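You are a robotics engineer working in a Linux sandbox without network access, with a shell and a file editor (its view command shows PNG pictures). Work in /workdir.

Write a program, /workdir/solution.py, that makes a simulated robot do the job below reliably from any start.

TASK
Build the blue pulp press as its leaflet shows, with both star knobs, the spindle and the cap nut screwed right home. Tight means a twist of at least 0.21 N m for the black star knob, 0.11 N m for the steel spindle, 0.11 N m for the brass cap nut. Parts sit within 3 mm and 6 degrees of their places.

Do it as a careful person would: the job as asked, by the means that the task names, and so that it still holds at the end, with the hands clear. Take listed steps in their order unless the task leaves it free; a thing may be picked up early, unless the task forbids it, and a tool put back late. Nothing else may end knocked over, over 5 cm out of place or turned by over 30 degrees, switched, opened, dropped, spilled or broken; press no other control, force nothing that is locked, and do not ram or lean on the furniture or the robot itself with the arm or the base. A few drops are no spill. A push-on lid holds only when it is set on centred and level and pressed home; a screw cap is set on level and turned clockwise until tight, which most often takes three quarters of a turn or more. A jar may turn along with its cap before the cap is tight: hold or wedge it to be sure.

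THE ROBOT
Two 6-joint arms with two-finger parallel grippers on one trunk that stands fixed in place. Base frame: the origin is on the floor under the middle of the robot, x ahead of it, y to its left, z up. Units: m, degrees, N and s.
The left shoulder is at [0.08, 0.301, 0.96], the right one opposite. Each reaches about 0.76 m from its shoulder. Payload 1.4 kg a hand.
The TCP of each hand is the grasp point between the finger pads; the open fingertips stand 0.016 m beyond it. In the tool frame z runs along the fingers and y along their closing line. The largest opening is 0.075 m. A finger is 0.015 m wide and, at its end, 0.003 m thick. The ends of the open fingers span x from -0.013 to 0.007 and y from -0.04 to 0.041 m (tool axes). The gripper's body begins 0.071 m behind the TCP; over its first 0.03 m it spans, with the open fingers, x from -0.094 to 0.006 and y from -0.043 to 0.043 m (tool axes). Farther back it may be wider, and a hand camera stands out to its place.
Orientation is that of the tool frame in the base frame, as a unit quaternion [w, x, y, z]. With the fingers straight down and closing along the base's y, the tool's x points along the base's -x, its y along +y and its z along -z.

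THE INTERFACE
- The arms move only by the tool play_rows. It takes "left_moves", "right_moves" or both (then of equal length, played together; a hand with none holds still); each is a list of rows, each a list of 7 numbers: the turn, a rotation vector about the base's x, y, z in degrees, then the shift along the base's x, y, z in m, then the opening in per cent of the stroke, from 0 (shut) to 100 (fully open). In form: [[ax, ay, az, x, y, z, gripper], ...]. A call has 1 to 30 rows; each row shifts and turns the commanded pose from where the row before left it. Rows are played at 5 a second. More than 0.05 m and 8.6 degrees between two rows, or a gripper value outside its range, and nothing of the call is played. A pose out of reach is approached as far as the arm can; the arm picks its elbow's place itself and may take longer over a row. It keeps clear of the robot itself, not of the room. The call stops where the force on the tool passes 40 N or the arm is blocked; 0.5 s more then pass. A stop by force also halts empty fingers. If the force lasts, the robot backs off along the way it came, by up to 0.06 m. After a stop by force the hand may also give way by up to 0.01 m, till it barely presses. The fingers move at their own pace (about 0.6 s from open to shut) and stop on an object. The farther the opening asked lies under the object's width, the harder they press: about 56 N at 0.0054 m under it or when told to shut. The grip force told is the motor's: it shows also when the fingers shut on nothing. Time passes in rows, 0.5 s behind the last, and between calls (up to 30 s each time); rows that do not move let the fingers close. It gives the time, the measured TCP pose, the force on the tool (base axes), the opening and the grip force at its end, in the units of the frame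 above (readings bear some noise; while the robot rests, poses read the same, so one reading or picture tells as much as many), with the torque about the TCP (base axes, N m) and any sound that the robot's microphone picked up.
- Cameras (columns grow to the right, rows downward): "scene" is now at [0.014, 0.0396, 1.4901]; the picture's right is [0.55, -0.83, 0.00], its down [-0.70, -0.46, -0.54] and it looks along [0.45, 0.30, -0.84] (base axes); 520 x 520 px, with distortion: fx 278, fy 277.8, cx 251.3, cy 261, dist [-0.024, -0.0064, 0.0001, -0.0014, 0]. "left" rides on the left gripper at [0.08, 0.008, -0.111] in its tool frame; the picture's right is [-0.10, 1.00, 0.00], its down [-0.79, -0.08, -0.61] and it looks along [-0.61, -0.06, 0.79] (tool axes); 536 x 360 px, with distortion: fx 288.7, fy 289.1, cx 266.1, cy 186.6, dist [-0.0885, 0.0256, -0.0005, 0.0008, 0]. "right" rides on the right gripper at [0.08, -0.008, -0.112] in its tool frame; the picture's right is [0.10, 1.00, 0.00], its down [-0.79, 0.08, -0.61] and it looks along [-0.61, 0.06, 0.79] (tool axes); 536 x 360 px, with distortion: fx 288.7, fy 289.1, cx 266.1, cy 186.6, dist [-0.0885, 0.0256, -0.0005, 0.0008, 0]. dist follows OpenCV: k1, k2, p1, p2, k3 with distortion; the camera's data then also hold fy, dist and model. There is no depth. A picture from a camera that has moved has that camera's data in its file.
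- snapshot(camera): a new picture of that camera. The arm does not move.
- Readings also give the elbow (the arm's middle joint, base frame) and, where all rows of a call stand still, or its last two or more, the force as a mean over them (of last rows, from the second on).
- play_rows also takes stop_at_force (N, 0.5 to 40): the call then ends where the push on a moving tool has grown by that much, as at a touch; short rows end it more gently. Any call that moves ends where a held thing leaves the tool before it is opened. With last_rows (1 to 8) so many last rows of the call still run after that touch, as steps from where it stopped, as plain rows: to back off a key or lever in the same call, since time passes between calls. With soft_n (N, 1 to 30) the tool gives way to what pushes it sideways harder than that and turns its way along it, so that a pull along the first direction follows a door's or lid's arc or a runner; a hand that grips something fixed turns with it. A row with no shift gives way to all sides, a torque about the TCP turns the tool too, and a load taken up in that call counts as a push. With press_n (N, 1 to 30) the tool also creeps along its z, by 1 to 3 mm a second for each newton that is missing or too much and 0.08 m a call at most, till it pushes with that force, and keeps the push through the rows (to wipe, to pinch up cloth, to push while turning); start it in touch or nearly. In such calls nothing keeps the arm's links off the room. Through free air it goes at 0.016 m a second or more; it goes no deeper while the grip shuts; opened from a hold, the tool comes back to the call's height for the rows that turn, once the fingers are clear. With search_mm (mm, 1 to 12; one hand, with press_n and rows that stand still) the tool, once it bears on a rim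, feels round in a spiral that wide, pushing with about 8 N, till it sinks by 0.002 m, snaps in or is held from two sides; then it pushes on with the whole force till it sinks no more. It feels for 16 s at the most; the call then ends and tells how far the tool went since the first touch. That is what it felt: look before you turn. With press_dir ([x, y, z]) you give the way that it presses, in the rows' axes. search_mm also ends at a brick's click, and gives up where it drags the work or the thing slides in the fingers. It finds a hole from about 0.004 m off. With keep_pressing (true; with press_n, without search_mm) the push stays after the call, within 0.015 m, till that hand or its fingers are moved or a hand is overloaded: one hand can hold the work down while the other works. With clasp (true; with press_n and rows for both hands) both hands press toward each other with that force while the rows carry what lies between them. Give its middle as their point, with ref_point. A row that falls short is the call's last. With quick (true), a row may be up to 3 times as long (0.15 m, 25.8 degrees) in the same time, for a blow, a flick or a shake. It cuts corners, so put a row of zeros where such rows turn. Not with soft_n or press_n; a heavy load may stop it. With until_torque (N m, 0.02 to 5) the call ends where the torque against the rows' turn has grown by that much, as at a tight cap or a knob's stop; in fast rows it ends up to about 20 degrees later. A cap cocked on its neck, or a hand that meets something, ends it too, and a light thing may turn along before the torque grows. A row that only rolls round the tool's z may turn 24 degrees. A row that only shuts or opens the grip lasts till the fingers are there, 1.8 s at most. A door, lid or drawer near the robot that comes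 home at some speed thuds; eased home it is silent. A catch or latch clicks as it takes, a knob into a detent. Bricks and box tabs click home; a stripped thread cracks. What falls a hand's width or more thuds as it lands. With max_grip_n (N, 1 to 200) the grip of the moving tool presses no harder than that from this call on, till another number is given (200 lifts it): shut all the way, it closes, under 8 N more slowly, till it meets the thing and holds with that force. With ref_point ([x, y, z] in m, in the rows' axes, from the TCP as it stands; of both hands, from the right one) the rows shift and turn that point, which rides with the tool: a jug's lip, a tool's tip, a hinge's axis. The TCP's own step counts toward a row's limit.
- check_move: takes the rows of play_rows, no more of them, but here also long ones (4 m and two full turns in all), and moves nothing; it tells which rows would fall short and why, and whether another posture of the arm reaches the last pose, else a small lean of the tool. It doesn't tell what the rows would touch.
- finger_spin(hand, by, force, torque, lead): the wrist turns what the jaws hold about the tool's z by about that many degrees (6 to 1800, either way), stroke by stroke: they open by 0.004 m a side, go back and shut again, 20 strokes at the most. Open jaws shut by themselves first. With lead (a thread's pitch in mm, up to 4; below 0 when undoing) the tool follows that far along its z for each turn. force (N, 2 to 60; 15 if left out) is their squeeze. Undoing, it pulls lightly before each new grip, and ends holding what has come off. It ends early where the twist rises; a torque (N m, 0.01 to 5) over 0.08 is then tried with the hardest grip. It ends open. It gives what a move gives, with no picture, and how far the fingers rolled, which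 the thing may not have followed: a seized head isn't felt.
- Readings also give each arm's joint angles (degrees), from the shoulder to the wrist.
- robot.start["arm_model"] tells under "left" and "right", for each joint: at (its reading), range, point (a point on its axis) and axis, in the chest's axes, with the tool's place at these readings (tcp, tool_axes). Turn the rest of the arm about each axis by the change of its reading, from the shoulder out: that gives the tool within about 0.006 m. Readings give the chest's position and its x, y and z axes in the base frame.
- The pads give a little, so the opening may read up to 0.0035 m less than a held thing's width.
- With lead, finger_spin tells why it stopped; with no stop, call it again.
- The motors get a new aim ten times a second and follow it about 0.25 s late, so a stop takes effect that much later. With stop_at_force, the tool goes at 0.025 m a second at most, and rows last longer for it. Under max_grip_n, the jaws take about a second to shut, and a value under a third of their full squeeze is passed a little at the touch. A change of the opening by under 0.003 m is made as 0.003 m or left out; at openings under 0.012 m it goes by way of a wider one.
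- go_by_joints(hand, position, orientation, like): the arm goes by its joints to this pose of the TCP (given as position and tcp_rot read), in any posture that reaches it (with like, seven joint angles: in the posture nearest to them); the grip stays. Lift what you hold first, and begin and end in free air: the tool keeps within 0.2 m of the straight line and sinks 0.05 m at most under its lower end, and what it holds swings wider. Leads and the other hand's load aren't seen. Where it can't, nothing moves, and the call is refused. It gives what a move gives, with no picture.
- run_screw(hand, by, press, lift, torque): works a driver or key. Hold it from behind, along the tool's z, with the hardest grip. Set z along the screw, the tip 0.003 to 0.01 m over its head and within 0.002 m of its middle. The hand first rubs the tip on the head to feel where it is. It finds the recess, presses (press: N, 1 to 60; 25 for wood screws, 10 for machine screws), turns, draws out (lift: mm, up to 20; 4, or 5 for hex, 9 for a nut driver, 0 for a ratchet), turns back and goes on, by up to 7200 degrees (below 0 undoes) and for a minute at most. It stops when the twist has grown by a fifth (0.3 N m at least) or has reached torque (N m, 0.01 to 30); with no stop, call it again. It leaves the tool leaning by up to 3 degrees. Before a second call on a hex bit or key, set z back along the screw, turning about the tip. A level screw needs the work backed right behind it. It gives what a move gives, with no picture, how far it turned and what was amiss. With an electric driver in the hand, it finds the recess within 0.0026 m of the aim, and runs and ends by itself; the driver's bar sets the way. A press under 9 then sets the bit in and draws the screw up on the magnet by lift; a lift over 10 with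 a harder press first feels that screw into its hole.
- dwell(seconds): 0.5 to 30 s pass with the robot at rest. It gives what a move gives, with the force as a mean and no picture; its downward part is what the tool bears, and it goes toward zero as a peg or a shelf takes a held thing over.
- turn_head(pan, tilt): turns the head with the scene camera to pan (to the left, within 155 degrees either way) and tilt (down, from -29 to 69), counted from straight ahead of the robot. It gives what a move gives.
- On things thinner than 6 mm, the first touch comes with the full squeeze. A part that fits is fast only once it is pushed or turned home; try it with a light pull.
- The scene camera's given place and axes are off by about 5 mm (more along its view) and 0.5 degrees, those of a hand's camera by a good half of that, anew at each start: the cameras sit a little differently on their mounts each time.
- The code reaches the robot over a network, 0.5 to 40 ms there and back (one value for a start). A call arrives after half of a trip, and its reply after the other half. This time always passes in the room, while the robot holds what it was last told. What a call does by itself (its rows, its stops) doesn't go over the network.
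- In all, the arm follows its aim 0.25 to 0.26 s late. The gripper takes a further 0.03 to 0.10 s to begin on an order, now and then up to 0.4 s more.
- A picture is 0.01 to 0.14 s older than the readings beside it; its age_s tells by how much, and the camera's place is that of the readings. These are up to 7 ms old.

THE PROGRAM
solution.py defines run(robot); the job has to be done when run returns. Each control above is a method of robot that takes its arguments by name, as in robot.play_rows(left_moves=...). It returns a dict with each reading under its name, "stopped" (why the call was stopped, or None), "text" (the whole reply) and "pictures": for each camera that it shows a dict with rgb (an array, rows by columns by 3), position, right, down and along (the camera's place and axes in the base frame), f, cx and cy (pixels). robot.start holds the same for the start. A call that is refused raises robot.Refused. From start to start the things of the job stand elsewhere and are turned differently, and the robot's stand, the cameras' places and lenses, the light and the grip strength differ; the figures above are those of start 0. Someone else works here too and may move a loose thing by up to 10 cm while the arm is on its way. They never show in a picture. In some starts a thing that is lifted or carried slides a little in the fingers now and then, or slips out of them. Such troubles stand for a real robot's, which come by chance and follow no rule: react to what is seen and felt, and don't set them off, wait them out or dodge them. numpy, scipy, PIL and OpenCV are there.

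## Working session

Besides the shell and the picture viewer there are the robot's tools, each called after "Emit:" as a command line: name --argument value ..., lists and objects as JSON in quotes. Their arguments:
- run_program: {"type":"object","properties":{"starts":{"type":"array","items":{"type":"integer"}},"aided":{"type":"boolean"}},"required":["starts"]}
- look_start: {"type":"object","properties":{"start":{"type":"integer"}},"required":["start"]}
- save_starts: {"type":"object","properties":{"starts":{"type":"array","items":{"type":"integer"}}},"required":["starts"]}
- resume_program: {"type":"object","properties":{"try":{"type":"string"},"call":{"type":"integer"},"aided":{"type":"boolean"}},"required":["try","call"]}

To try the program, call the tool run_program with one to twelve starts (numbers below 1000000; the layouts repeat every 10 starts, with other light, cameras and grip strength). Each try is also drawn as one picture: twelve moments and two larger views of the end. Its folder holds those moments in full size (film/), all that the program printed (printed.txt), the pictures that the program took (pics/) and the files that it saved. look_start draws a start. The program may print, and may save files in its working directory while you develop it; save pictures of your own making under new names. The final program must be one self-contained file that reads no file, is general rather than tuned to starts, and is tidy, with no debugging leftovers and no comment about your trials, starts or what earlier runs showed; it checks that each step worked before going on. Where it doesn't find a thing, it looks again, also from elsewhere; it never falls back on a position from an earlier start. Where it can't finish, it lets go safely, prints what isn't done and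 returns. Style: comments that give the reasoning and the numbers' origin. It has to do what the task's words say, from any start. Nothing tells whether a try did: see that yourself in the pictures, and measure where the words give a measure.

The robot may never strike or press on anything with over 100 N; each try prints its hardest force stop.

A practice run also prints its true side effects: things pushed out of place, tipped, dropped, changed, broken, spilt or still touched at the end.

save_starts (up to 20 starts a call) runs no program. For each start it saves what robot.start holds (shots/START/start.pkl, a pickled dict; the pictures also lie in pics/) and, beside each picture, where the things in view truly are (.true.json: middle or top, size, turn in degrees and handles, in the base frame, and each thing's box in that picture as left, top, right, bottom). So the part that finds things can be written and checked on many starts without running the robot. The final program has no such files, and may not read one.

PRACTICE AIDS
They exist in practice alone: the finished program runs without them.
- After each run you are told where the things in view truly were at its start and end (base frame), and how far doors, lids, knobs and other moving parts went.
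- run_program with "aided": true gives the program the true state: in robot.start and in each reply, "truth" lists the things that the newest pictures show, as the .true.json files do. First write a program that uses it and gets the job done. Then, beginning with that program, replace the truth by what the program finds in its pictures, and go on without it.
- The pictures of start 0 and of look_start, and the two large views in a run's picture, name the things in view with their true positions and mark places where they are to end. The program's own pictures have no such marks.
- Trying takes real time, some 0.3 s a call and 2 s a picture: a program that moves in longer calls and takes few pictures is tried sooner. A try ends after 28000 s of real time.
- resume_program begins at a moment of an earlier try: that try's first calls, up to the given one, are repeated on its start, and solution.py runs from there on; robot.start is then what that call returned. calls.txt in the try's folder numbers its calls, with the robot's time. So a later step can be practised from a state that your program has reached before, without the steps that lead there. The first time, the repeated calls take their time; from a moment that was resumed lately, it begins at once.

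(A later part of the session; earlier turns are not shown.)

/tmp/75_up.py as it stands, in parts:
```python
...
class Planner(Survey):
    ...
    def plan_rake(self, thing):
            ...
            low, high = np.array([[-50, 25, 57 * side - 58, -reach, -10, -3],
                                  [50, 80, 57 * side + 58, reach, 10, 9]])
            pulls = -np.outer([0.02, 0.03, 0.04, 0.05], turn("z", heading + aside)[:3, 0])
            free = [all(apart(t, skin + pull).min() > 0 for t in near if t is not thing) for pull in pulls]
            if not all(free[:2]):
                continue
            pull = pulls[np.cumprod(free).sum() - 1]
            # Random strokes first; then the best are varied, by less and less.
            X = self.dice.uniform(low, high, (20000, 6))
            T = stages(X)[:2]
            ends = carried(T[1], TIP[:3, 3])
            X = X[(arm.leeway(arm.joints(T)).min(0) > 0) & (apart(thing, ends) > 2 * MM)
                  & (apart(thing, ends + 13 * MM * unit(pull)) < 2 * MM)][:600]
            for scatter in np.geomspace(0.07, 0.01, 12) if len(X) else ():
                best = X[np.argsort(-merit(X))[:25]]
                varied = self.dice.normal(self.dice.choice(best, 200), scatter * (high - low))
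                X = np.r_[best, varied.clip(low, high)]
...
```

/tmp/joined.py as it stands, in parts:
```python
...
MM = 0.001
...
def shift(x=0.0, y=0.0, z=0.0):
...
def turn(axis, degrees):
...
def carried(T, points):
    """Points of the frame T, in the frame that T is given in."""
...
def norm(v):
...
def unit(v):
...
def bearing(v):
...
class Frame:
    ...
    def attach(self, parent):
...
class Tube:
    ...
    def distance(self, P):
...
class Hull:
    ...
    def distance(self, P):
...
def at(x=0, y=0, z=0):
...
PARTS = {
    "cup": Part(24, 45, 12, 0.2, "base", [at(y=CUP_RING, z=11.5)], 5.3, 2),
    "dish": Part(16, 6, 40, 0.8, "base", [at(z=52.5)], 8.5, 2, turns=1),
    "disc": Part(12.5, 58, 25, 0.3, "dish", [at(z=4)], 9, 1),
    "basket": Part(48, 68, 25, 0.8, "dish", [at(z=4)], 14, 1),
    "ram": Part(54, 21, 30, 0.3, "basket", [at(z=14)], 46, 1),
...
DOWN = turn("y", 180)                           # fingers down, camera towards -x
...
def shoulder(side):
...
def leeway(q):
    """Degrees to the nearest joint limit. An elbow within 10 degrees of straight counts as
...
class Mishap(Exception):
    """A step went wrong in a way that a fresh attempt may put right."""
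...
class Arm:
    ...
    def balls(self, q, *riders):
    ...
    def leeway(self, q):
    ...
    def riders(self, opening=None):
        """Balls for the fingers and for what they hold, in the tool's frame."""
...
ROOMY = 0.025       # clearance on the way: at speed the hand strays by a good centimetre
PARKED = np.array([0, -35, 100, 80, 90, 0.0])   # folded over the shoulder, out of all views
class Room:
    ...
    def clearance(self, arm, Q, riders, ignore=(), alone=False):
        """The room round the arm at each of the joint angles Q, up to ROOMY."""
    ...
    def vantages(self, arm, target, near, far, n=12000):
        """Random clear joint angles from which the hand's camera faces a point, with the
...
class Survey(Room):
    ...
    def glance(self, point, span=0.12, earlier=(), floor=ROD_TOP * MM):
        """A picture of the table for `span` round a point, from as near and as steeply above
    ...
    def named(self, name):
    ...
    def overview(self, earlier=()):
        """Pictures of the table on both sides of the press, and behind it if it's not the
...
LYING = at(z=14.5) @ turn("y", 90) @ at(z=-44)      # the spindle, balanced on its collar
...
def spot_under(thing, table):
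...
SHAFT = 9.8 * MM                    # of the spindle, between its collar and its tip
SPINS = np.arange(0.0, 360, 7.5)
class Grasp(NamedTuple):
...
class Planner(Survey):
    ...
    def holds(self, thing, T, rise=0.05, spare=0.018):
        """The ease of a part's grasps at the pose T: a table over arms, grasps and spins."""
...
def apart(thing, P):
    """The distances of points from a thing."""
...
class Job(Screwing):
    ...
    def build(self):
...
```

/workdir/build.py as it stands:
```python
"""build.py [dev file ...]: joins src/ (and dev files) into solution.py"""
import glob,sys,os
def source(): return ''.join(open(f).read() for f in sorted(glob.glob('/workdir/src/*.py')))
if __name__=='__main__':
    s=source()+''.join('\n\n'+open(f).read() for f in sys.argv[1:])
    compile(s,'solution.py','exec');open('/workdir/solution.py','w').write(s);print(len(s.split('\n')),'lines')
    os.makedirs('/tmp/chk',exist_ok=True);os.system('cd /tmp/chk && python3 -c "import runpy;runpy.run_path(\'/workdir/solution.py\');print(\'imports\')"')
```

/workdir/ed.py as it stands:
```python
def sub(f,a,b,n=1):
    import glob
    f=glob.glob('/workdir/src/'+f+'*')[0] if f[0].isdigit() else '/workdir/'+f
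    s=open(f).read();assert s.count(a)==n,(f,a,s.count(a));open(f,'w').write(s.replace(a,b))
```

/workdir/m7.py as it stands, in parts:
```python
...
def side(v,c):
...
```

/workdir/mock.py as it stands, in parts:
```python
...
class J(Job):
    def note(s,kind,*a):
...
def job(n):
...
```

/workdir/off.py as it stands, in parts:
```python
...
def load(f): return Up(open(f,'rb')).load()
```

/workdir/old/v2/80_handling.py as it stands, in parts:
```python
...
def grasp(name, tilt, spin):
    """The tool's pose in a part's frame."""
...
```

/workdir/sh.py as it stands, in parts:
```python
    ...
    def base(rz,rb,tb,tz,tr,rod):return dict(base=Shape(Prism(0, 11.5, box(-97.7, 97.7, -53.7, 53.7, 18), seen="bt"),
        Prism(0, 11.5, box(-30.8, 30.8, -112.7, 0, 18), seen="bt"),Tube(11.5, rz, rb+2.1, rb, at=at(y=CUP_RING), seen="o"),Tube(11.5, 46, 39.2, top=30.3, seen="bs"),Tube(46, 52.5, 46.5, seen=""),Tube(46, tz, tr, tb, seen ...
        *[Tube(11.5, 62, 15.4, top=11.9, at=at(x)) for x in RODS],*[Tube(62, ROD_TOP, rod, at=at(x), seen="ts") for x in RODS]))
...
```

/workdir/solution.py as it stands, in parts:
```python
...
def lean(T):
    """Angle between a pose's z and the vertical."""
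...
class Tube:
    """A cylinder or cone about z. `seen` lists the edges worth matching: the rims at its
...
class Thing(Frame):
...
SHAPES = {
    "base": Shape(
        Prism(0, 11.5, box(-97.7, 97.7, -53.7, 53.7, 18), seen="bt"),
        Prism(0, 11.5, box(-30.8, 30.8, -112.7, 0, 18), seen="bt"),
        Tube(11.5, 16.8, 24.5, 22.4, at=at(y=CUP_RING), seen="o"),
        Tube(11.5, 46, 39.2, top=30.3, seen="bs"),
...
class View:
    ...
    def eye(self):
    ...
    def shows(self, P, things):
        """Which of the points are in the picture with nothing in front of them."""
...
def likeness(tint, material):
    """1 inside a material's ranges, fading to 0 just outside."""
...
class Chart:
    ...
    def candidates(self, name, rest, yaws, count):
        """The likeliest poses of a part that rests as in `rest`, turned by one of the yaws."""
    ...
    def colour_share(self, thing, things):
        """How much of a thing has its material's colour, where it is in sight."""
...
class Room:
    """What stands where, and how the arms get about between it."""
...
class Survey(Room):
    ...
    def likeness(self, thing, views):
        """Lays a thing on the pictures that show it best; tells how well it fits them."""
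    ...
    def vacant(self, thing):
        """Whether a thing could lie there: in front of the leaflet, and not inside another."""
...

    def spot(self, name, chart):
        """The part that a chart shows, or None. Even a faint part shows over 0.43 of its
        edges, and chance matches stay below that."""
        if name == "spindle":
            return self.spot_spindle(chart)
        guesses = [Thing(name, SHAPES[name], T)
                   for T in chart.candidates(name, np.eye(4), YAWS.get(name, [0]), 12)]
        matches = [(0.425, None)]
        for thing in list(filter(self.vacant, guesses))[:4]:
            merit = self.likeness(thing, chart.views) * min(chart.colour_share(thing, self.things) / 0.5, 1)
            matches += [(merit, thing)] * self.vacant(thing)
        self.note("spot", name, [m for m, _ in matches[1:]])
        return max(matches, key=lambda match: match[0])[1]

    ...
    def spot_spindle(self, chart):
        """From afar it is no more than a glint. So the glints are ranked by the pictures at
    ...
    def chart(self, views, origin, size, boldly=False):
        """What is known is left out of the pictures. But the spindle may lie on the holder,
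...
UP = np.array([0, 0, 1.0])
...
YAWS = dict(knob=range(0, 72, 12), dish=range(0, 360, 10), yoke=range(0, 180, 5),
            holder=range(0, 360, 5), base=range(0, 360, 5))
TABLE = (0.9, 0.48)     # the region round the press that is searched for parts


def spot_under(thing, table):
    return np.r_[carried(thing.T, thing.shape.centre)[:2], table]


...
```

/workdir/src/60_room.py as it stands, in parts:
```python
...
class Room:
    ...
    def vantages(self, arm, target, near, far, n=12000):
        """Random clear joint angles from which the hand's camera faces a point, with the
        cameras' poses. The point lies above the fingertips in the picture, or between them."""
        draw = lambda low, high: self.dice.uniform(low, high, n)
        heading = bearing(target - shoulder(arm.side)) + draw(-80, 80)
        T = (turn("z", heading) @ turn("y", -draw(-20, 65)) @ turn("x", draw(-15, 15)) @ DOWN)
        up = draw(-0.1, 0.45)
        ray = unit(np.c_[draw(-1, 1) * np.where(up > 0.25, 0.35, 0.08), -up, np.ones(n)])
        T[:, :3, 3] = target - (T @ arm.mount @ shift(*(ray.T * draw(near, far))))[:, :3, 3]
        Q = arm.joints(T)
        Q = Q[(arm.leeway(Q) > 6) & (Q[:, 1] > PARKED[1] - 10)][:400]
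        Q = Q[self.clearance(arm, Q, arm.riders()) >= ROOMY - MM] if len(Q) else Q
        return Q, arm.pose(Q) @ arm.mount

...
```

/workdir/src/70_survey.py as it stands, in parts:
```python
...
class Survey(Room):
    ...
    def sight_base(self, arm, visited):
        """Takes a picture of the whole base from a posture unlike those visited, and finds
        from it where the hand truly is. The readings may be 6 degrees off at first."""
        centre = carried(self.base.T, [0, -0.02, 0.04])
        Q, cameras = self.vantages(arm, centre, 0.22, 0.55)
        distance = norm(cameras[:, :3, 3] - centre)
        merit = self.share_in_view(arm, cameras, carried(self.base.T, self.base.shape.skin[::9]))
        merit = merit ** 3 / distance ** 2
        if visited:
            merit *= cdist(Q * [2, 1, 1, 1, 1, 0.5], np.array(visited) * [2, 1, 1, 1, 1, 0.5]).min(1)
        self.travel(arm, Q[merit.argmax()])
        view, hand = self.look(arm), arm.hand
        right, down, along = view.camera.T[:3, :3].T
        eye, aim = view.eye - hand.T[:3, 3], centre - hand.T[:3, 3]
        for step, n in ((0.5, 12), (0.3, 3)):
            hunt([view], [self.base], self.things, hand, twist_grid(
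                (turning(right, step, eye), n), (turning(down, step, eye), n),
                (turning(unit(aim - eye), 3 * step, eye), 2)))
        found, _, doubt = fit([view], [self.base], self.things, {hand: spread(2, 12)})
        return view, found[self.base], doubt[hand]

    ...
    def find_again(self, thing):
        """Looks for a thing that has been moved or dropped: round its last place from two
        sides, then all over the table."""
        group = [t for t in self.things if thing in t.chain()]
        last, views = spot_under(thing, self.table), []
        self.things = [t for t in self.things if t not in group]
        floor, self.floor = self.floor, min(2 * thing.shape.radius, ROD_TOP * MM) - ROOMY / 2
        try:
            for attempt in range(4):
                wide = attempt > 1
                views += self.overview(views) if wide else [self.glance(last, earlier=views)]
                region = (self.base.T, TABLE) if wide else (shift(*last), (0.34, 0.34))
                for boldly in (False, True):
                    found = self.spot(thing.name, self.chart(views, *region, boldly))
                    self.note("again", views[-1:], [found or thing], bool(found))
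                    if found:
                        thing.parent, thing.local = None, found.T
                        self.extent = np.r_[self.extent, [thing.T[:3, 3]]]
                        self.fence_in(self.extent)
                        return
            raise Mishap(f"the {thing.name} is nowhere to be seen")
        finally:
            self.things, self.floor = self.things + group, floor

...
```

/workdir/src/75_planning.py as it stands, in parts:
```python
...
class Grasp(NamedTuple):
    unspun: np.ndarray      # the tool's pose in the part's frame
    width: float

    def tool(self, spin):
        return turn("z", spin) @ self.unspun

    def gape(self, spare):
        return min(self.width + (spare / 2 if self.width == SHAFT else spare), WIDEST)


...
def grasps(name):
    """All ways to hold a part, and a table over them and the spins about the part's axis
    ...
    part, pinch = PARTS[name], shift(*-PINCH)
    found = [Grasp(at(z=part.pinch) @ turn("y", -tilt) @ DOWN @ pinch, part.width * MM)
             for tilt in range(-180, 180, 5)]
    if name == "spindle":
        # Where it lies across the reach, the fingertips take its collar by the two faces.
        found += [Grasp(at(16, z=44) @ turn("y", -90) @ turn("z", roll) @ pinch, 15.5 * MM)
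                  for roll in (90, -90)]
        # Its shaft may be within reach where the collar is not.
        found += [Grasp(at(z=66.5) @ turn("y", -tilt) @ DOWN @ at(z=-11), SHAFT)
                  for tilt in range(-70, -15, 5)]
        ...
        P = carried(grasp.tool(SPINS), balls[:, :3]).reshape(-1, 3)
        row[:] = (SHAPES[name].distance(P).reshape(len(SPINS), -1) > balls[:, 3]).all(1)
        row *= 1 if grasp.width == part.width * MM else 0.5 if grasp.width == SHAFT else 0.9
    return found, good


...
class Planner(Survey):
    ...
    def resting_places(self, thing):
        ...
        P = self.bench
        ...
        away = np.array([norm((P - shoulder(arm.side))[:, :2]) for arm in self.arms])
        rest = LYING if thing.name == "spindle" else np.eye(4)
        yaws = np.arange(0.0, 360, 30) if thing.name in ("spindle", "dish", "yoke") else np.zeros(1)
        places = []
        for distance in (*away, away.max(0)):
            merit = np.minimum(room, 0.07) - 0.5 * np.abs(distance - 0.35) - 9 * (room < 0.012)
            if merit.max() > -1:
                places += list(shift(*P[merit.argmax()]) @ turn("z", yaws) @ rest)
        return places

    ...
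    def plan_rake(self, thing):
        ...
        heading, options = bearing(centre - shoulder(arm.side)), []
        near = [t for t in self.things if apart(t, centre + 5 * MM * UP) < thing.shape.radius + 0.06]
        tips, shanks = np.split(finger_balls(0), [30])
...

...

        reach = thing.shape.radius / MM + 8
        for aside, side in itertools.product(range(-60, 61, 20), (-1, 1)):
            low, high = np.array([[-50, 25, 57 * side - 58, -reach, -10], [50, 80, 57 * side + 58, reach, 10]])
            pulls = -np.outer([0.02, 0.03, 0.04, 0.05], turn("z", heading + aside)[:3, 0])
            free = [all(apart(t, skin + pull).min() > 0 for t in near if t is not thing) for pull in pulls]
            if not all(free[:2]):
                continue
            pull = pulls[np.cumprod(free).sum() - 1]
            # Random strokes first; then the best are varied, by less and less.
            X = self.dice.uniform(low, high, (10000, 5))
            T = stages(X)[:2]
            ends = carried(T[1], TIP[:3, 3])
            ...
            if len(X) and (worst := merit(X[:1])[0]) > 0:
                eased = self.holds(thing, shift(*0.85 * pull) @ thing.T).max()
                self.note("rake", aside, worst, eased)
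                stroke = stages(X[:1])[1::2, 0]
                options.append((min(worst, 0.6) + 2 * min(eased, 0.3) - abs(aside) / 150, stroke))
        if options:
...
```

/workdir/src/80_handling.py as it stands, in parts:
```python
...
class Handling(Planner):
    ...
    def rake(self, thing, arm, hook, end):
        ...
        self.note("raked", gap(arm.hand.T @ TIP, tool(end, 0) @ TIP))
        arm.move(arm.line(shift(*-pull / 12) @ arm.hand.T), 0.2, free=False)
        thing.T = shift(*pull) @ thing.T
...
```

```bash
cd /workdir && cp /tmp/75_up.py src/75_planning.py && sed -i 's/(20000, 6)/(12000, 6)/' src/75_planning.py && (N=spindle,wheel K=mishap,staging python3 mock.py 2 > /tmp/m2.txt 2>&1 & N=spindle,wheel,knob K=mishap,staging python3 mock.py 9 > /tmp/m9.txt 2>&1; wait; cat /tmp/m2.txt /tmp/m9.txt)
```

```text
layout 2
RAKE spindle [ 9. 93. 29.  3. 76. 91.] [ -7. -50.  -9.] [-46.  19.   0.] | AGAIN spindle | RAKE spindle [10. 89. 35.  5. 65. 78.] [ -0. -39.  -5.] [-50.  -0.   0.] | AGAIN spindle | FAIL spindle no hand gets at the spindle
  t 112 calls 57 pics 14 cpu 86
layout 9
RAKE wheel [ 14.  93.  29.   1. 108. -61.] [-12. -16.   4.] [-41. -29.  -0.] | AGAIN wheel | RAKE wheel [  6.  84.  31.  28.  72. -57.] [-22.  -0.   1.] [-50.   7.  -1.] | AGAIN wheel | sta 0.0 0.44 0.78 |   t 1025 calls 439 pics 74 cpu 80
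```

```bash
cd /workdir && cat sl.py; grep -l -i -E "slip|drop" runs/02[2-4]*/printed.txt; grep -h -i -E "slipped|not seen in the hand" runs/02[0-4]*/dev.txt | sort | uniq -c | head -30
```

```text
from off import *
tot=0
for f in sorted(glob.glob('runs/0[12]*/calls.pkl')):
    try:C=load(f)['calls']
    except Exception as e: continue
    for i,(n,k,r) in enumerate(C):
        tx=r.get('text','')
        if 'left the tool' in (r.get('stopped') or '') or 'thud' in tx:
            s='left' if 'left_moves' in k else 'right'
            print(f[5:17],i,(r.get('stopped') or '')[:70],'z',r[s+'_position'][2],'w',r[s+'_grip_width'],'before',C[i-1][2].get(s+'_grip_width'),[l[:60] for l in tx.split('\n') if 'thud' in l])
      1 [493] mishap the knob is not seen in the hand
      1 [494] mishap the knob is not seen in the hand
      1 [495] mishap the knob is not seen in the hand
      1 [496] mishap the knob is not seen in the hand
      1 [497] mishap the knob is not seen in the hand
      1 [498] mishap the knob is not seen in the hand
      1 [499] mishap the knob is not seen in the hand
      1 [500] mishap the knob is not seen in the hand
      1 [501] mishap the knob is not seen in the hand
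      1 [502] mishap the knob is not seen in the hand
      1 [503] mishap the knob is not seen in the hand
```

```bash
cd /workdir && cat > rk10.py <<'E'
from mock import *
for L,name in ((2,'spindle'),(9,'wheel')):
    s=job(L);t=s.named(name)[0];c=spot_under(t,s.table);arm=min(s.arms,key=lambda a:norm(shoulder(a.side)-c));H=turn('z',bearing(c-shoulder(arm.side)))[:3,:3]
    print(L,name,c,'axis',t.T[:3,2]@H,[(x.name,((x.T[:3,3]-c)@H*1e3).round()[:2]) for x in s.things if norm(x.T[:3,3]-c)<.22],(carried(s.base.T,np.array([[-.075,0,0],[.075,0,0]]))-c)@H*1e3)
    t0=time.time();print('     ',*['%4d'%y for y in range(90,-91,-15)])
    for x in range(0,-121,-15):
        row=[]
        for y in range(90,-91,-15):
            T=shift(*H@[x*MM,y*MM,0])@t.T
            hit=any(apart(o,carried(T,t.shape.skin)).min()<0 for o in s.things if o is not t)
            row.append('   X' if hit else '%4d'%(100*s.holds(t,T).max()))
        print('%5d'%x,*row)
    print(time.time()-t0)
E
python3 rk10.py
```

```text
2 spindle [ 0.74 -0.08  0.74] axis [-0.84 -0.54  0.  ] [('base', array([-167.,   69.])), ('leaflet', array([45., 80.])), ('spindle', array([36., 23.]))] [[-145.17  140.84    0.  ]
 [-189.51   -2.45    0.  ]]
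        90   75   60   45   30   15    0  -15  -30  -45  -60  -75  -90
    0    7    1    0    0    0    0    0    0    0    X    X    X    X
  -15   10    0    0    0    0    1    0    0    0   29   36   30    0
  -30   56   19    0    5   10    4    4    3    9   41   35   33    4
  -45    0   60    0    8   11    7    6    6   34   46   43   17   17
  -60    0    0    0    3    8   10   23   47   47   51   64   45   34
  -75    0    0    0    0    0   19   34   47   65   65   78   48   47
  -90    X    X    0    0    0   16   44   64   95   66   67   75   40
 -105    X    X    X    X    X    0   16   46   51   87   76   67   67
 -120    X    X    X    X    X    X    X    0    0   33   97    X   61
3.004549026489258
9 wheel [0.79 0.24 0.73] axis [0. 0. 1.] [('holder', array([-198.,  -88.])), ('wheel', array([-0.,  0.])), ('knob', array([-133.,   56.])), ('knob', array([ -79., -172.])), ('nut', array([-153., -135.]))] [[-366.84  101.41    0.  ]
 [-251.07    6.04    0.  ]]
        90   75   60   45   30   15    0  -15  -30  -45  -60  -75  -90
    0    0    0    0    0    0    0    0    0    0    0    0    0    0
  -15    0    0    0    0    0    0    0    0    0    0    0    0    0
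  -30   18   27   29   18    4    0    0    0    0    0    0    0    0
  -45    X   80   81   75   61   35   33   34   35   31   23    0    0
  -60    X   88   88   88   79   85   57   45   45   43   80   69   47
  -75    X   92   92   92   88   88   87   67   74   76   71   67   87
  -90    X    X    X    X    X   95   92   90   95   92   95   95   95
 -105    X    X    X    X    X    X   95   97    X    X    X    X   95
 -120    X    X    X    X    X    X   97    X    X    X    X    X    X
1.5137617588043213
```

```bash
cd /workdir && python3 - <<'E'
from ed import *
sub('75','''        for aside, side in itertools.product(range(-60, 61, 20), (-1, 1)):
''','''        for aside, side in itertools.product(range(-60, 61, 20), (-1, 1)):
            # The stroke is as long as it takes to make the part easy to pinch, if it gets so far.
            pulls = -np.outer(np.arange(0.02, 0.081, 0.01), turn("z", heading + aside)[:3, 0])
            free = [all(apart(t, skin + pull).min() > 0 for t in near if t is not thing) for pull in pulls]
            pulls = pulls[np.cumprod(free) > 0][1:]
            if len(pulls) == 0:
                continue
            eased = np.minimum([self.holds(thing, shift(*0.85 * pull) @ thing.T).max() for pull in pulls], 0.3)
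            pull = pulls[np.argmax(eased - 2 * norm(pulls))]
''')
sub('75','''            pulls = -np.outer([0.02, 0.03, 0.04, 0.05], turn("z", heading + aside)[:3, 0])
            free = [all(apart(t, skin + pull).min() > 0 for t in near if t is not thing) for pull in pulls]
            if not all(free[:2]):
                continue
            pull = pulls[np.cumprod(free).sum() - 1]
''','')
sub('75','''                eased = self.holds(thing, shift(*0.85 * pull) @ thing.T).max()
                self.note("rake", aside, worst, eased)
''','''                self.note("rake", aside, worst, norm(pull), eased.max())
''')
sub('75','2 * min(eased, 0.3)','2 * eased.max()')
sub('75','thing.shape.radius + 0.06]','thing.shape.radius + 0.09]')
E
(N=spindle,wheel K=mishap,staging,rake python3 mock.py 2 > /tmp/m2.txt 2>&1 & N=spindle,wheel,knob K=mishap,staging,rake python3 mock.py 9 > /tmp/m9.txt 2>&1; wait; cat /tmp/m2.txt /tmp/m9.txt); python3 rk8.py
```

```text
layout 2
rak -60 0.41 0.03 0.07 | rak -60 0.47 0.03 0.07 | RAKE spindle [ 9. 92. 31.  3. 77. 90.] [ -5. -58.  -5.] [-22.  20.   0.] | AGAIN spindle | rak -40 0.27 0.03 0.07 | rak -20 0.16 0.04 0.22 | RAKE spindle [10. 93. 29.  2. 70. 88.] [ -0. -41.  -4.] [-40.   0.   0.] | AGAIN spindle | sta -1 0.27 0.77 |   t 448 calls 206 pics 36 cpu 86
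layout 9
rak 40 0.19 0.07 0.3 | rak 40 0.68 0.07 0.3 | rak 60 0.35 0.03 0.0 | rak 60 0.83 0.03 0.0 | RAKE wheel [ 15.  94.  28.  -1. 112. -64.] [-14. -13.   4.] [-57. -40.  -0.] | AGAIN wheel | sta -1 0.46 1.0 | sta 0.0 0.44 0.78 |   t 1037 calls 443 pics 75 cpu 58
[0.79 0.23 0.74] 0.7355169503784437 [0.48 0.31 0.74] [('wheel', array([0.79, 0.23, 0.74])), ('knob', array([0.66, 0.3 , 0.74]))]
rods [[0.43 0.36 0.74]
 [0.54 0.26 0.74]]
   rake 40 0.9 0.07 0.3
   rake 60 0.33 0.03 0.0
   rake 60 0.6 0.03 0.0

 wheel holds 0.0 cpu 13.8
   tip [-12. -16.   1.] pull [-54. -45.  -0.] tilt 59 x [-0.26  0.92 -0.29] q [ 14.  92.  29.   2. 106. -60.] [ 16.  77.  48.  10. 101. -49.]
```

```bash
cd /workdir && python3 - <<'E'
from ed import *
sub('80','shift(*-pull / 12) @ arm.hand.T','shift(*-3 * MM * unit(pull)) @ arm.hand.T')
E
python3 sl.py 2>&1 | cut -c1-260 | tail -30; grep -c "^\[[0-9]*\] grip" runs/02[0-4]*/dev.txt | awk -F: '{s+=$2} END {print s}'
```

```text
020_start30/ 240 stopped in row 1 (left hand): the held thing left the tool; the comman z 0.7796 w 0.0211 before 0.063 []
020_start30/ 1442 stopped in row 27 (left hand): the held thing left the tool; the comma z 0.922 w 0.0256 before 0.0326 []
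020_start30/ 1490 stopped in row 25 (left hand): the held thing left the tool; the comma z 0.926 w 0.0061 before 0.0326 []
020_start30/ 1589 stopped in row 23 (left hand): the held thing left the tool; the comma z 0.921 w 0.0 before 0.032 []
020_start30/ 1648 stopped in row 25 (left hand): the held thing left the tool; the comma z 0.9225 w 0.0 before 0.0323 []
020_start30/ 1658 stopped in row 22 (left hand): the held thing left the tool; the comma z 0.9238 w 0.0 before 0.0323 []
020_start32/ 1159  z 0.9175 w 0.0305 before 0.0307 ['heard: thud, thud, thud, thud']
020_start32/ 1163 stopped in row 13 (right hand): the held thing left the tool; the comm z 0.9329 w 0.0 before 0.0302 []
020_start34/ 787 stopped in row 12 (left hand): the held thing left the tool; the comma z 0.9383 w 0.0 before 0.0314 []
020_start35/ 491 stopped in row 7 (right hand): the held thing left the tool; the comma z 0.887 w 0.0169 before None ['heard: thud']
020_start38/ 684 stopped in row 12 (right hand): the held thing left the tool; the comm z 0.9367 w 0.0007 before 0.0314 []
023_start40/ 807 stopped in row 5 (left hand): the held thing left the tool; the comman z 0.8698 w 0.0 before None []
023_start49/ 576 stopped in row 6 (left hand): the held thing left the tool; the comman z 0.9829 w 0.0 before 0.005 []
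024_start50/ 471 stopped in row 6 (left hand): the held thing left the tool; the comman z 0.8557 w 0.0 before 0.0192 []
024_start56/ 1261 stopped in row 26 (left hand): the held thing left the tool; the comma z 0.9779 w 0.0 before 0.0249 []
296
```

```bash
cd /workdir && python3 - <<'E'
from ed import *
sub('70','''    def spot(self, name, chart):
        """The part that a chart shows, or None. Even a faint part shows over 0.43 of its
        edges, and chance matches stay below that."""
        if name == "spindle":
            return self.spot_spindle(chart)
        guesses = [Thing(name, SHAPES[name], T)
                   for T in chart.candidates(name, np.eye(4), YAWS.get(name, [0]), 12)]
        matches = [(0.425, None)]
        for thing in list(filter(self.vacant, guesses))[:4]:
            merit = self.likeness(thing, chart.views) * min(chart.colour_share(thing, self.things) / 0.5, 1)
            matches += [(merit, thing)] * self.vacant(thing)
''','''    def spot(self, name, chart, tumbles=()):
        """The part that a chart shows, or None. Even a faint part shows over 0.43 of its
        edges, and chance matches stay below that, unless it may also have tumbled."""
        if name == "spindle":
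            return self.spot_spindle(chart)
        matches = [(0.425, None)]
        for tilt in (0, *tumbles):
            yaws = range(0, 360, 6) if tilt % 180 else YAWS.get(name, [0])
            guesses = [Thing(name, SHAPES[name], T) for T in chart.candidates(name, resting(name, tilt), yaws, 12)]
            for thing in list(filter(self.vacant, guesses))[:4]:
                merit = self.likeness(thing, chart.views) - 0.06 * (tilt > 0)
                merit *= min(chart.colour_share(thing, self.things) / 0.5, 1)
                matches += [(merit, thing)] * self.vacant(thing)
''')
sub('70','''        self.note("spot", name, [m for m, _ in matches[1:]])''','''        self.note("spot", name, [(round(lean(t.T)), m) for m, t in matches[1:]])''')
sub('70','''def spot_under(thing, table):''','''def resting(name, tilt):
    """The pose of a part that is tipped over so far, with its middle over the origin."""
    T, shape = turn("x", -tilt), SHAPES[name]
    middle = carried(T, shape.centre * UP)
    return shift(*-middle[:2], -carried(T, shape.skin)[:, 2].min()) @ T


def spot_under(thing, table):''')
sub('70','''TABLE = (0.9, 0.48)''','''# The tilts at which a part may come to rest after a fall, from its outline; first on its side.
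TUMBLES = dict(cup=(84.5, 180), basket=(90,), ram=(110.5,), pillar=(90,), knob=(90, 180, 43), nut=(90,))
TABLE = (0.9, 0.48)''')
E
cat > tb1.py <<'E'
from off import *
import solution as S
def note(s,k,name,ms):
    d={}
    for a,m in ms:d[a]=max(d.get(a,0),round(m,2))
    print('%-7s'%name,*['%d:%.2f'%x for x in d.items()],end=' | ')
S.Room.note=note
for st in sys.argv[1:]:
    D=load(f'runs/024_start{st}/log.pkl');s=D['s'];V=D['V'];all_=list(s.things)
    for t in all_:
        if t.name in TUMBLES:
            s.things=[x for x in all_ if x is not t];c=spot_under(t,s.table)
            ring=c+Tube.ring(0.04,0.015)[0][::10]
            vs=sorted(V,key=lambda v:-v.shows(ring,s.things).mean()**2*(c-v.eye)[2]**2/norm(v.eye-c)**4)[:2]
            t0=time.time();s.spot(t.name,s.chart(vs,shift(*c),(.34,.34)),TUMBLES[t.name])
    print()
E
(python3 tb1.py 50 51 52 53 54 > /tmp/a.txt 2>&1 & python3 tb1.py 55 56 57 58 59 > /tmp/b.txt 2>&1; wait; cat /tmp/a.txt /tmp/b.txt)
```

```text
ram     0:0.88 111:0.15 | knob    0:0.71 90:0.42 180:0.42 43:0.45 | knob    0:0.84 90:0.40 180:0.43 43:0.55 | nut     0:0.92 90:0.53 | basket  0:0.60 90:0.31 | cup     0:0.79 85:0.34 84:0.15 180:0.61 | pillar  0:0.79 90:0.27 | pillar  0:0.86 90:0.29 | 
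ram     0:0.80 110:0.14 111:0.14 | knob    0:0.71 90:0.20 180:0.26 43:0.50 | knob    0:0.78 90:0.51 180:0.42 43:0.50 | nut     0:0.85 90:0.43 | basket  0:0.56 90:0.35 | cup     0:0.71 84:0.35 85:0.28 180:0.45 | pillar  0:0.74 90:0.29 | pillar  0:0.48 90:0.30 | 
ram     0:0.89 111:0.02 110:0.20 | knob    0:0.80 90:0.47 180:0.43 43:0.62 | knob    0:0.77 90:0.35 180:0.30 43:0.46 | nut     0:0.78 90:0.59 | basket  0:0.59 90:0.28 | cup     0:0.74 84:0.34 85:0.32 180:0.50 | pillar  0:0.77 90:0.47 | pillar  0:0.68 90:0.29 | 
ram     0:0.89 110:0.15 111:0.06 | knob    0:0.63 90:0.33 180:0.39 43:0.42 | knob    0:0.59 90:0.31 180:0.35 43:0.36 | nut     0:0.64 90:0.40 | basket  0:0.63 90:0.31 | cup     0:0.74 85:0.42 180:0.45 | pillar  0:0.80 90:0.22 | pillar  0:0.67 90:0.27 | 
ram     0:0.89 111:0.09 110:0.12 | knob    0:0.76 90:0.35 180:0.24 43:0.39 | knob    0:0.78 90:0.49 180:0.54 43:0.67 | nut     0:0.82 90:0.72 | basket  0:0.62 90:0.33 | cup     0:0.71 85:0.34 84:0.27 180:0.58 | pillar  0:0.85 90:0.33 | pillar  0:0.78 90:0.56 | 
ram     0:0.77 111:0.23 110:0.06 | knob    0:0.59 90:0.31 180:0.46 43:0.39 | knob    0:0.50 90:0.32 180:0.35 43:0.30 | nut     0:0.60 90:0.34 | basket  0:0.59 90:0.30 | cup     0:0.63 84:0.29 85:0.37 180:0.44 | pillar  0:0.79 90:0.25 | pillar  0:0.80 90:0.21 | 
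ram     0:0.90 111:0.14 110:0.08 | knob    0:0.77 90:0.35 180:0.51 43:0.33 | knob    0:0.80 90:0.51 180:0.61 43:0.72 | nut     0:0.84 90:0.56 | basket  0:0.63 90:0.31 | cup     0:0.84 85:0.60 180:0.61 | pillar  0:0.80 90:0.30 | pillar  0:0.15 90:0.32 | 
ram     0:0.88 111:0.20 110:0.10 | knob    0:0.83 90:0.31 180:0.40 43:0.54 | knob    0:0.83 90:0.47 180:0.55 43:0.66 | nut     0:0.69 90:0.42 | basket  0:0.59 90:0.29 | cup     0:0.66 85:0.42 84:0.20 180:0.36 | pillar  0:0.74 90:0.26 | pillar  0:0.22 90:0.29 | 
ram     0:0.90 110:0.08 111:0.11 | knob    0:0.77 90:0.35 180:0.35 43:0.68 | knob    0:0.27 90:0.21 180:0.23 43:0.21 | nut     0:0.84 90:0.57 | basket  0:0.67 90:0.29 | cup     0:0.86 85:0.44 180:0.55 | pillar  0:0.80 90:0.48 | pillar  0:0.67 90:0.32 | 
ram     0:0.86 110:0.31 111:0.10 | knob    0:0.84 90:0.65 180:0.66 43:0.46 | knob    0:0.81 90:0.55 180:0.53 43:0.69 | nut     0:0.87 90:0.52 | basket  0:0.69 90:0.29 | cup     0:0.87 85:0.37 84:0.20 180:0.36 | pillar  0:0.64 90:0.25 | pillar  0:0.53 90:0.28 | 
```

```bash
cd /workdir && python3 - <<'E'
from ed import *
sub('70','0.06 * (tilt > 0)','0.04 * (tilt > 0)')
sub('75','''    width: float

    def tool''','''    width: float
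    worth: float = 1        # less for those that are only a makeshift

    def tool''')
sub('75','''    found = [Grasp(at(z=part.pinch) @ turn("y", -tilt) @ DOWN @ pinch, part.width * MM)
             for tilt in range(-180, 180, 5)]
''','''    tilted = turn("y", -np.arange(-180, 180, 5)) @ DOWN
    found = [Grasp(at(z=part.pinch) @ T @ pinch, part.width * MM) for T in tilted]
    if name in TUMBLES:
        # Once it has fallen over, the table may leave room for the very fingertips only.
        found += [Grasp(at(z=part.pinch - 5) @ T @ at(z=-12), part.width * MM, 0.4) for T in tilted]
''')
sub('75','''@ pinch, 15.5 * MM)
''','''@ pinch, 15.5 * MM, 0.9)
''')
sub('75','''@ DOWN @ at(z=-11), SHAFT)''','''@ DOWN @ at(z=-11), SHAFT, 0.5)''')
sub('75','''        row[:] = (SHAPES[name].distance(P).reshape(len(SPINS), -1) > balls[:, 3]).all(1)
        row *= 1 if grasp.width == part.width * MM else 0.5 if grasp.width == SHAFT else 0.9
''','''        row[:] = grasp.worth * (SHAPES[name].distance(P).reshape(len(SPINS), -1) > balls[:, 3]).all(1)
''')
sub('75','''        rest = LYING if thing.name == "spindle" else np.eye(4)
        yaws = np.arange(0.0, 360, 30) if thing.name in ("spindle", "dish", "yoke") else np.zeros(1)
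        places = []
''','''        rests, places = [LYING if thing.name == "spindle" else np.eye(4)], []
        if lean(thing.T) > 30 and thing.name in TUMBLES:
            rests.append(resting(thing.name, TUMBLES[thing.name][0]))
        rests = [turn("z", yaw) @ rest for rest in rests
                 for yaw in range(0, 360, 30 if lean(rest) or PARTS[thing.name].turns else 360)]
''')
sub('75','''list(shift(*P[merit.argmax()]) @ turn("z", yaws) @ rest)''','''list(shift(*P[merit.argmax()]) @ rests)''')
sub('70','''            for attempt in range(4):
                wide = attempt > 1
                views += self.overview(views) if wide else [self.glance(last, earlier=views)]
''','''            views = [self.glance(last)]
            for attempt in range(4):
                wide = attempt > 1
                views += self.overview(views) if wide else [self.glance(last, earlier=views)]
''')
sub('70','''        last, views = spot_under(thing, self.table), []
''','''        last = spot_under(thing, self.table)
''')
sub('70','''round its last place from two
        sides, then''','''round its last place from two
        or three sides, then''')
sub('70','''self.spot(thing.name, self.chart(views, *region, boldly))''','''self.spot(thing.name, self.chart(views, *region, boldly), TUMBLES.get(thing.name, ()))''')
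E
cat > tb2.py <<'E'
from mock import *
rng=np.random.default_rng(int(sys.argv[1]))
os.environ['K']='plan,mishap'
for name in sys.argv[2].split(','):
  for tilt in TUMBLES[name]:
    for rep in range(int(sys.argv[3])):
        L=rng.integers(10);s=job(L);t=s.named(name)[0];os.environ['N']=name
        while 1:
            T=shift(*t.T[:2,3]+rng.uniform(-.05,.05,2),s.table)@turn('z',rng.uniform(0,360))@resting(name,tilt)
            if all(apart(o,carried(T,t.shape.skin)).min()>.005 for o in s.things if o is not t):break
        t.T=T;print(name,tilt,'L',L,'dist %.2f'%min(norm((shoulder(a.side)-T[:3,3])[:2]) for a in s.arms),end=': ')
        s.hemmed_in=lambda st:[];s.screw=lambda *a:None
        adv=s.advance
        s.advance=lambda th,seat:adv(th,seat) if th is t else (th.attach(s.base),setattr(th,'T',seat.T),True)[2]
        try:s.build()
        except Exception as e:print('EXC',repr(e))
        print()
E
(python3 tb2.py 0 pillar,knob 4 > /tmp/a.txt 2>&1 & python3 tb2.py 1 cup,nut,ram,basket 3 > /tmp/b.txt 2>&1; wait; cat /tmp/a.txt /tmp/b.txt)
```

```text
pillar 90 L 8 dist 0.35: pla pillar 0.48 1 70 90.0 82.5 True | 
pillar 90 L 6 dist 0.32: pla pillar 0.48 1 70 90.0 105.0 True | 
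pillar 90 L 2 dist 0.60: pla pillar 0.22 1 290 277.5 270.0 False | pla pillar 0.44 1 70 97.5 97.5 True | 
pillar 90 L 8 dist 0.33: pla pillar 0.41 1 95 90.0 90.0 False | pla pillar 0.44 1 70 90.0 82.5 True | 
knob 90 L 0 dist 0.50: pla knob 0.58 0 -40 262.5 172.5 True | 
knob 90 L 9 dist 0.62: pla knob 0.52 0 -50 277.5 165.0 True | 
knob 90 L 3 dist 0.34: pla knob 0.74 1 45 90.0 157.5 True | 
knob 90 L 8 dist 0.44: pla knob 0.5 1 -60 270.0 232.5 True | EXC ValueError('cannot reshape array of size 0 into shape (0,newaxis)')

knob 180 L 7 dist 0.38: pla knob 0.32 1 230 277.5 270.0 False | pla knob 0.69 1 60 97.5 165.0 True | 
knob 180 L 8 dist 0.39: pla knob 0.32 1 230 285.0 270.0 False | pla knob 0.68 1 55 105.0 150.0 True | 
knob 180 L 7 dist 0.41: pla knob 0.3 1 225 285.0 270.0 False | pla knob 0.69 1 60 105.0 165.0 True | 
knob 180 L 0 dist 0.52: pla knob 0.32 0 230 30.0 270.0 False | pla knob 0.5 0 -65 22.5 180.0 True | 
knob 43 L 8 dist 0.41: pla knob 0.73 1 45 105.0 157.5 True | 
knob 43 L 1 dist 0.38: pla knob 0.85 1 35 97.5 157.5 True | 
knob 43 L 9 dist 0.66: RAKE knob [  1.  83.  31.  31.  89. -82.] [ 23. -22.   5.] [-58.  16.  -1.] | AGAIN knob | pla knob 0.54 0 40 120.0 7.5 True | 
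knob 43 L 6 dist 0.56: pla knob 0.51 1 65 105.0 150.0 True | 
cup 84.5 L 4 dist 0.60: pla cup 0.56 0 115 75.0 90.0 False | pla cup 0.83 0 55 75.0 90.0 True | 
cup 84.5 L 5 dist 0.39: pla cup 0.76 0 -95 255.0 285.0 False | pla cup 0.88 0 50 60.0 90.0 True | 
cup 84.5 L 8 dist 0.60: pla cup 0.57 0 115 75.0 90.0 False | pla cup 0.69 1 -45 255.0 232.5 True | 
cup 180 L 7 dist 0.59: pla cup 0.16 0 -130 225.0 277.5 False | pla cup 0.78 1 -40 217.5 240.0 True | 
cup 180 L 3 dist 0.44: pla cup 0.35 1 -130 90.0 270.0 False | pla cup 0.83 0 90 285.0 105.0 False | pla cup 0.86 0 55 270.0 90.0 True | 
cup 180 L 4 dist 0.61: pla cup 0.37 0 -130 180.0 270.0 False | pla cup 0.77 0 55 352.5 90.0 True | 
nut 90 L 7 dist 0.47: pla nut 0.67 1 -40 270.0 105.0 False | pla nut 0.84 1 45 120.0 127.5 True | 
nut 90 L 9 dist 0.60: RAKE nut [ 18.  70.  52.  25. 102. -20.] [18. 19. -2.] [-28. -29.  -0.] | AGAIN nut | pla nut 0.11 0 315 270.0 210.0 False | pla nut 0.92 0 20 0.0 37.5 True | 
nut 90 L 7 dist 0.49: pla nut 0.67 1 -40 270.0 105.0 False | pla nut 0.84 1 45 120.0 127.5 True | 
ram 110.5 L 5 dist 0.59: pla ram 0.26 0 470 112.5 75.0 False | pla ram 0.55 0 70 127.5 75.0 True | 
ram 110.5 L 9 dist 0.38: pla ram 0.38 0 70 97.5 75.0 True | 
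ram 110.5 L 7 dist 0.46: pla ram 0.6 0 125 90.0 90.0 False | pla ram 0.54 0 70 90.0 75.0 True | 
basket 90 L 3 dist 0.57: pla basket 0.51 0 -45 277.5 292.5 True | 
basket 90 L 1 dist 0.41: pla basket 0.9 0 105 75.0 97.5 False | pla basket 0.81 1 50 67.5 82.5 True | 
basket 90 L 4 dist 0.43: pla basket 0.93 0 120 90.0 90.0 False | pla basket 0.82 0 50 90.0 82.5 True | 
```

```bash
cd /workdir && sed -i "s/except Exception as e:print('EXC',repr(e))/except Exception as e:traceback.print_exc()/" tb2.py && python3 tb2.py 0 pillar,knob 4 2>&1 | grep -A25 Traceback | head -40; grep -n "reshape(len\|argmax()\]\|np.argmax\|\.min()\|\.max()" src/[4-9]*.py | cut -c1-170
```

```text
Traceback (most recent call last):
  File "/workdir/tb2.py", line 15, in <module>
    try:s.build()
        ~~~~~~~^^
  File "/tmp/joined.py", line 2464, in build
    if not self.persevere(lambda: self.advance(thing, seat), thing, seat, 12):
           ~~~~~~~~~~~~~~^^^^^^^^^^^^^^^^^^^^^^^^^^^^^^^^^^^^^^^^^^^^^^^^^^^^
  File "/tmp/joined.py", line 2476, in persevere
    if step():
       ~~~~^^
  File "/tmp/joined.py", line 2464, in <lambda>
    if not self.persevere(lambda: self.advance(thing, seat), thing, seat, 12):
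                                  ~~~~~~~~~~~~^^^^^^^^^^^^^
  File "/workdir/tb2.py", line 14, in <lambda>
    s.advance=lambda th,seat:adv(th,seat) if th is t else (th.attach(s.base),setattr(th,'T',seat.T),True)[2]
                             ~~~^^^^^^^^^
  File "/workdir/mock.py", line 43, in advance
    try:return Job.advance(s,thing,seat)
               ~~~~~~~~~~~^^^^^^^^^^^^^^
  File "/tmp/joined.py", line 2518, in advance
    self.insert(self.carry, seat)
    ~~~~~~~~~~~^^^^^^^^^^^^^^^^^^
  File "/tmp/joined.py", line 2309, in insert
    arms = self.enter(arm, tool, seat)
  File "/tmp/joined.py", line 2277, in enter
    arms = self.post_watcher(arm, carried(seat.T, [0, 0, entry]))
src/40_vision.py:150:    merit = -4 * CLEAR_EDGE * size / size.max()
src/40_vision.py:160:    frame.T = nudged(frame.T, twists[merit.argmax()])
src/45_search.py:44:    return P[depth > min(0.5 * depth.max(), 3 * MM)][:40]
src/45_search.py:55:    clear = np.float32(clear.reshape(len(set(u)), -1).T)
src/45_search.py:144:        best, yaw, found = np.max(merit, 0), np.array(yaws)[np.argmax(merit, 0)], []
src/45_search.py:145:        while len(found) < count and best.max() > 0.03:
src/45_search.py:225:            merit += seen.reshape(len(moves), -1) @ weights.ravel() / 100
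src/50_arm.py:181:            if np.abs(miss).max() < 1 or tried == tries:
src/50_arm.py:197:        return np.abs(miss).max()
src/60_room.py:69:        return room.reshape(len(Q), -1).min(1)
src/60_room.py:145:        return np.abs(arm.q - PARKED).max() > 5 and self.travel(arm, PARKED, insist=False)
src/60_room.py:173:        return shown.reshape(len(cameras), -1).mean(1)
src/70_survey.py:45:            parts = (P @ outward).max()
src/70_survey.py:47:            arms = max((centres @ outward + radii).max() for centres, radii in parked)
src/70_survey.py:74:        self.travel(arm, Q[merit.argmax()])
src/70_survey.py:152:        self.travel(arm, Q[best[np.argmax(merit)]])
src/70_survey.py:367:    return shift(*-middle[:2], -carried(T, shape.skin)[:, 2].min()) @ T
src/75_planning.py:46:        row[:] = grasp.worth * (SHAPES[name].distance(P).reshape(len(SPINS), -1) > balls[:, 3]).all(1)
src/75_planning.py:106:            if merit.max() > -1:
src/75_planning.py:107:                places += list(shift(*P[merit.argmax()]) @ rests)
src/75_planning.py:125:        direct = -1 if begun or early else link(start, goal).max()
src/75_planning.py:133:            onward = [link(a, goal).max() for a in tables]
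src/75_planning.py:134:            onward = [max(onward[i], *[0.6 * min(link(a, b).max(), more) for b, more in zip(tables, onward)])
src/75_planning.py:136:            merit = [0.6 * np.sqrt(link(start, a).max() * more) for a, more in zip(tables, onward)]
src/75_planning.py:139:                goal, stop = tables[np.argmax(merit)], places[np.argmax(merit)]
src/75_planning.py:145:        self.note("plan", thing.name, merit.max(), row // len(found), row % len(found) * 5 - 180, *spins, stop is None)
src/75_planning.py:195:            free = [all(apart(t, skin + pull).min() > 0 for t in near if t is not thing) for pull in pulls]
src/75_planning.py:199:            eased = np.minimum([self.holds(thing, shift(*0.85 * pull) @ thing.T).max() for pull in pulls], 0.3)
src/75_planning.py:200:            pull = pulls[np.argmax(eased - 2 * norm(pulls))]
src/75_planning.py:214:                self.note("rake", aside, worst, norm(pull), eased.max())
src/75_planning.py:216:                options.append((min(worst, 0.6) + 2 * eased.max() - abs(aside) / 150, stroke))
src/75_planning.py:229:            if merit.max() > best[0]:
src/75_planning.py:230:                best = (merit.max(), n, *np.unravel_index(merit.argmax(), merit.shape))
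src/75_planning.py:250:    return carried(thing.T, thing.shape.skin)[:, 2].max()
src/80_handling.py:263:                if np.abs(miss / slack(part)).max() < 1.4:
src/85_screwing.py:78:            if np.abs(gap(arm.hand.T, ready) / FAIR).max() > 2.2:
src/90_run.py:27:            found += [thing] * int(self.holds(thing, thing.T).max() < 0.12)
```

```bash
cd /workdir && python3 - <<'E'
from ed import *
sub('60','room.reshape(len(Q), -1).min(1)','room.reshape(len(Q), len(radii)).min(1)')
sub('60','shown.reshape(len(cameras), -1).mean(1)','shown.reshape(len(cameras), len(P)).mean(1)')
sub('60','''        Q = Q[(arm.leeway(Q) > 6) & (Q[:, 1] > PARKED[1] - 10)][:400]
        Q = Q[self.clearance(arm, Q, arm.riders()) >= ROOMY - MM] if len(Q) else Q
''','''        Q = Q[(arm.leeway(Q) > 6) & (Q[:, 1] > PARKED[1] - 10)][:1000]
        Q = Q[self.clearance(arm, Q, arm.riders()) >= ROOMY - MM][:400]
''')
sub('70','''        Q, cameras = self.vantages(arm, centre, 0.22, 0.55)
''','''        Q, cameras = self.vantages(arm, centre, 0.22, 0.55)
        if len(Q) == 0:
            raise Mishap(f"the {arm.name} hand gets no view of the base")
''')
E
cat > tb3.py <<'E'
from mock import *
_v=S.Room.vantages
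def v(s,arm,target,near,far,n=12000):
    t0=time.time();r=_v(s,arm,target,near,far,n);print(arm.name[0],len(r[0]),end=' | ');return r
S.Room.vantages=v
os.environ['K']='mishap'
for L in map(int,sys.argv[1:]):
    s=job(L);s.screw=lambda *a:None;print('\nL',L);s.build()
E
(python3 tb3.py 0 1 2 3 4 > /tmp/a.txt 2>&1 & python3 tb3.py 5 6 7 8 9 > /tmp/b.txt 2>&1; wait; cat /tmp/a.txt /tmp/b.txt)
```

```text
L 0
r 9 | r 400 | r 256 | r 400 | r 400 | r 400 | r 400 | r 400 | r 400 | r 400 | r 54 | r 400 | r 400 | 
L 1
r 41 | l 170 | l 140 | l 243 | r 175 | l 240 | l 231 | l 400 | l 400 | l 400 | l 197 | l 400 | l 400 | 
L 2
RAKE spindle [   8.   94.   27.    4.   47. -102.] [ -4. -55.  -6.] [-22.  20.   1.] | AGAIN spindle | RAKE spindle [10. 94. 27.  5. 70. 88.] [ -1. -42.  -5.] [-40.   0.   0.] | AGAIN spindle | r 56 | r 132 | l 202 | l 124 | r 209 | l 316 | l 400 | l 400 | l 400 | l 400 | r 264 | l 400 | l 400 | 
L 3
r 30 | r 129 | l 113 | r 90 | r 206 | r 265 | l 373 | l 391 | l 367 | l 391 | r 211 | l 352 | l 361 | 
L 4
r 35 | r 149 | l 95 | r 109 | r 196 | l 253 | l 329 | l 397 | l 300 | l 378 | l 149 | l 341 | l 353 | 
L 5
r 36 | r 160 | l 164 | r 110 | r 223 | l 230 | l 349 | l 315 | l 286 | l 371 | r 230 | l 311 | l 286 | 
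L 6
r 93 | r 170 | r 224 | r 315 | r 386 | r 400 | r 379 | r 400 | r 400 | r 400 | l 175 | l 258 | l 251 | 
L 7
r 54 | r 149 | r 162 | r 201 | r 275 | r 400 | l 336 | r 392 | l 277 | l 331 | l 159 | l 321 | l 310 | 
L 8
r 63 | l 51 | l 255 | l 143 | r 184 | l 400 | l 400 | l 400 | l 400 | l 400 | l 251 | l 400 | l 400 | 
L 9
RAKE wheel [ 14.  91.  34.  -4. 106. -63.] [-11. -18.   4.] [-57. -40.  -0.] | AGAIN wheel | r 30 | r 245 | r 212 | r 400 | r 400 | r 400 | r 400 | r 400 | r 400 | r 400 | r 164 | r 400 | r 400 | 
```

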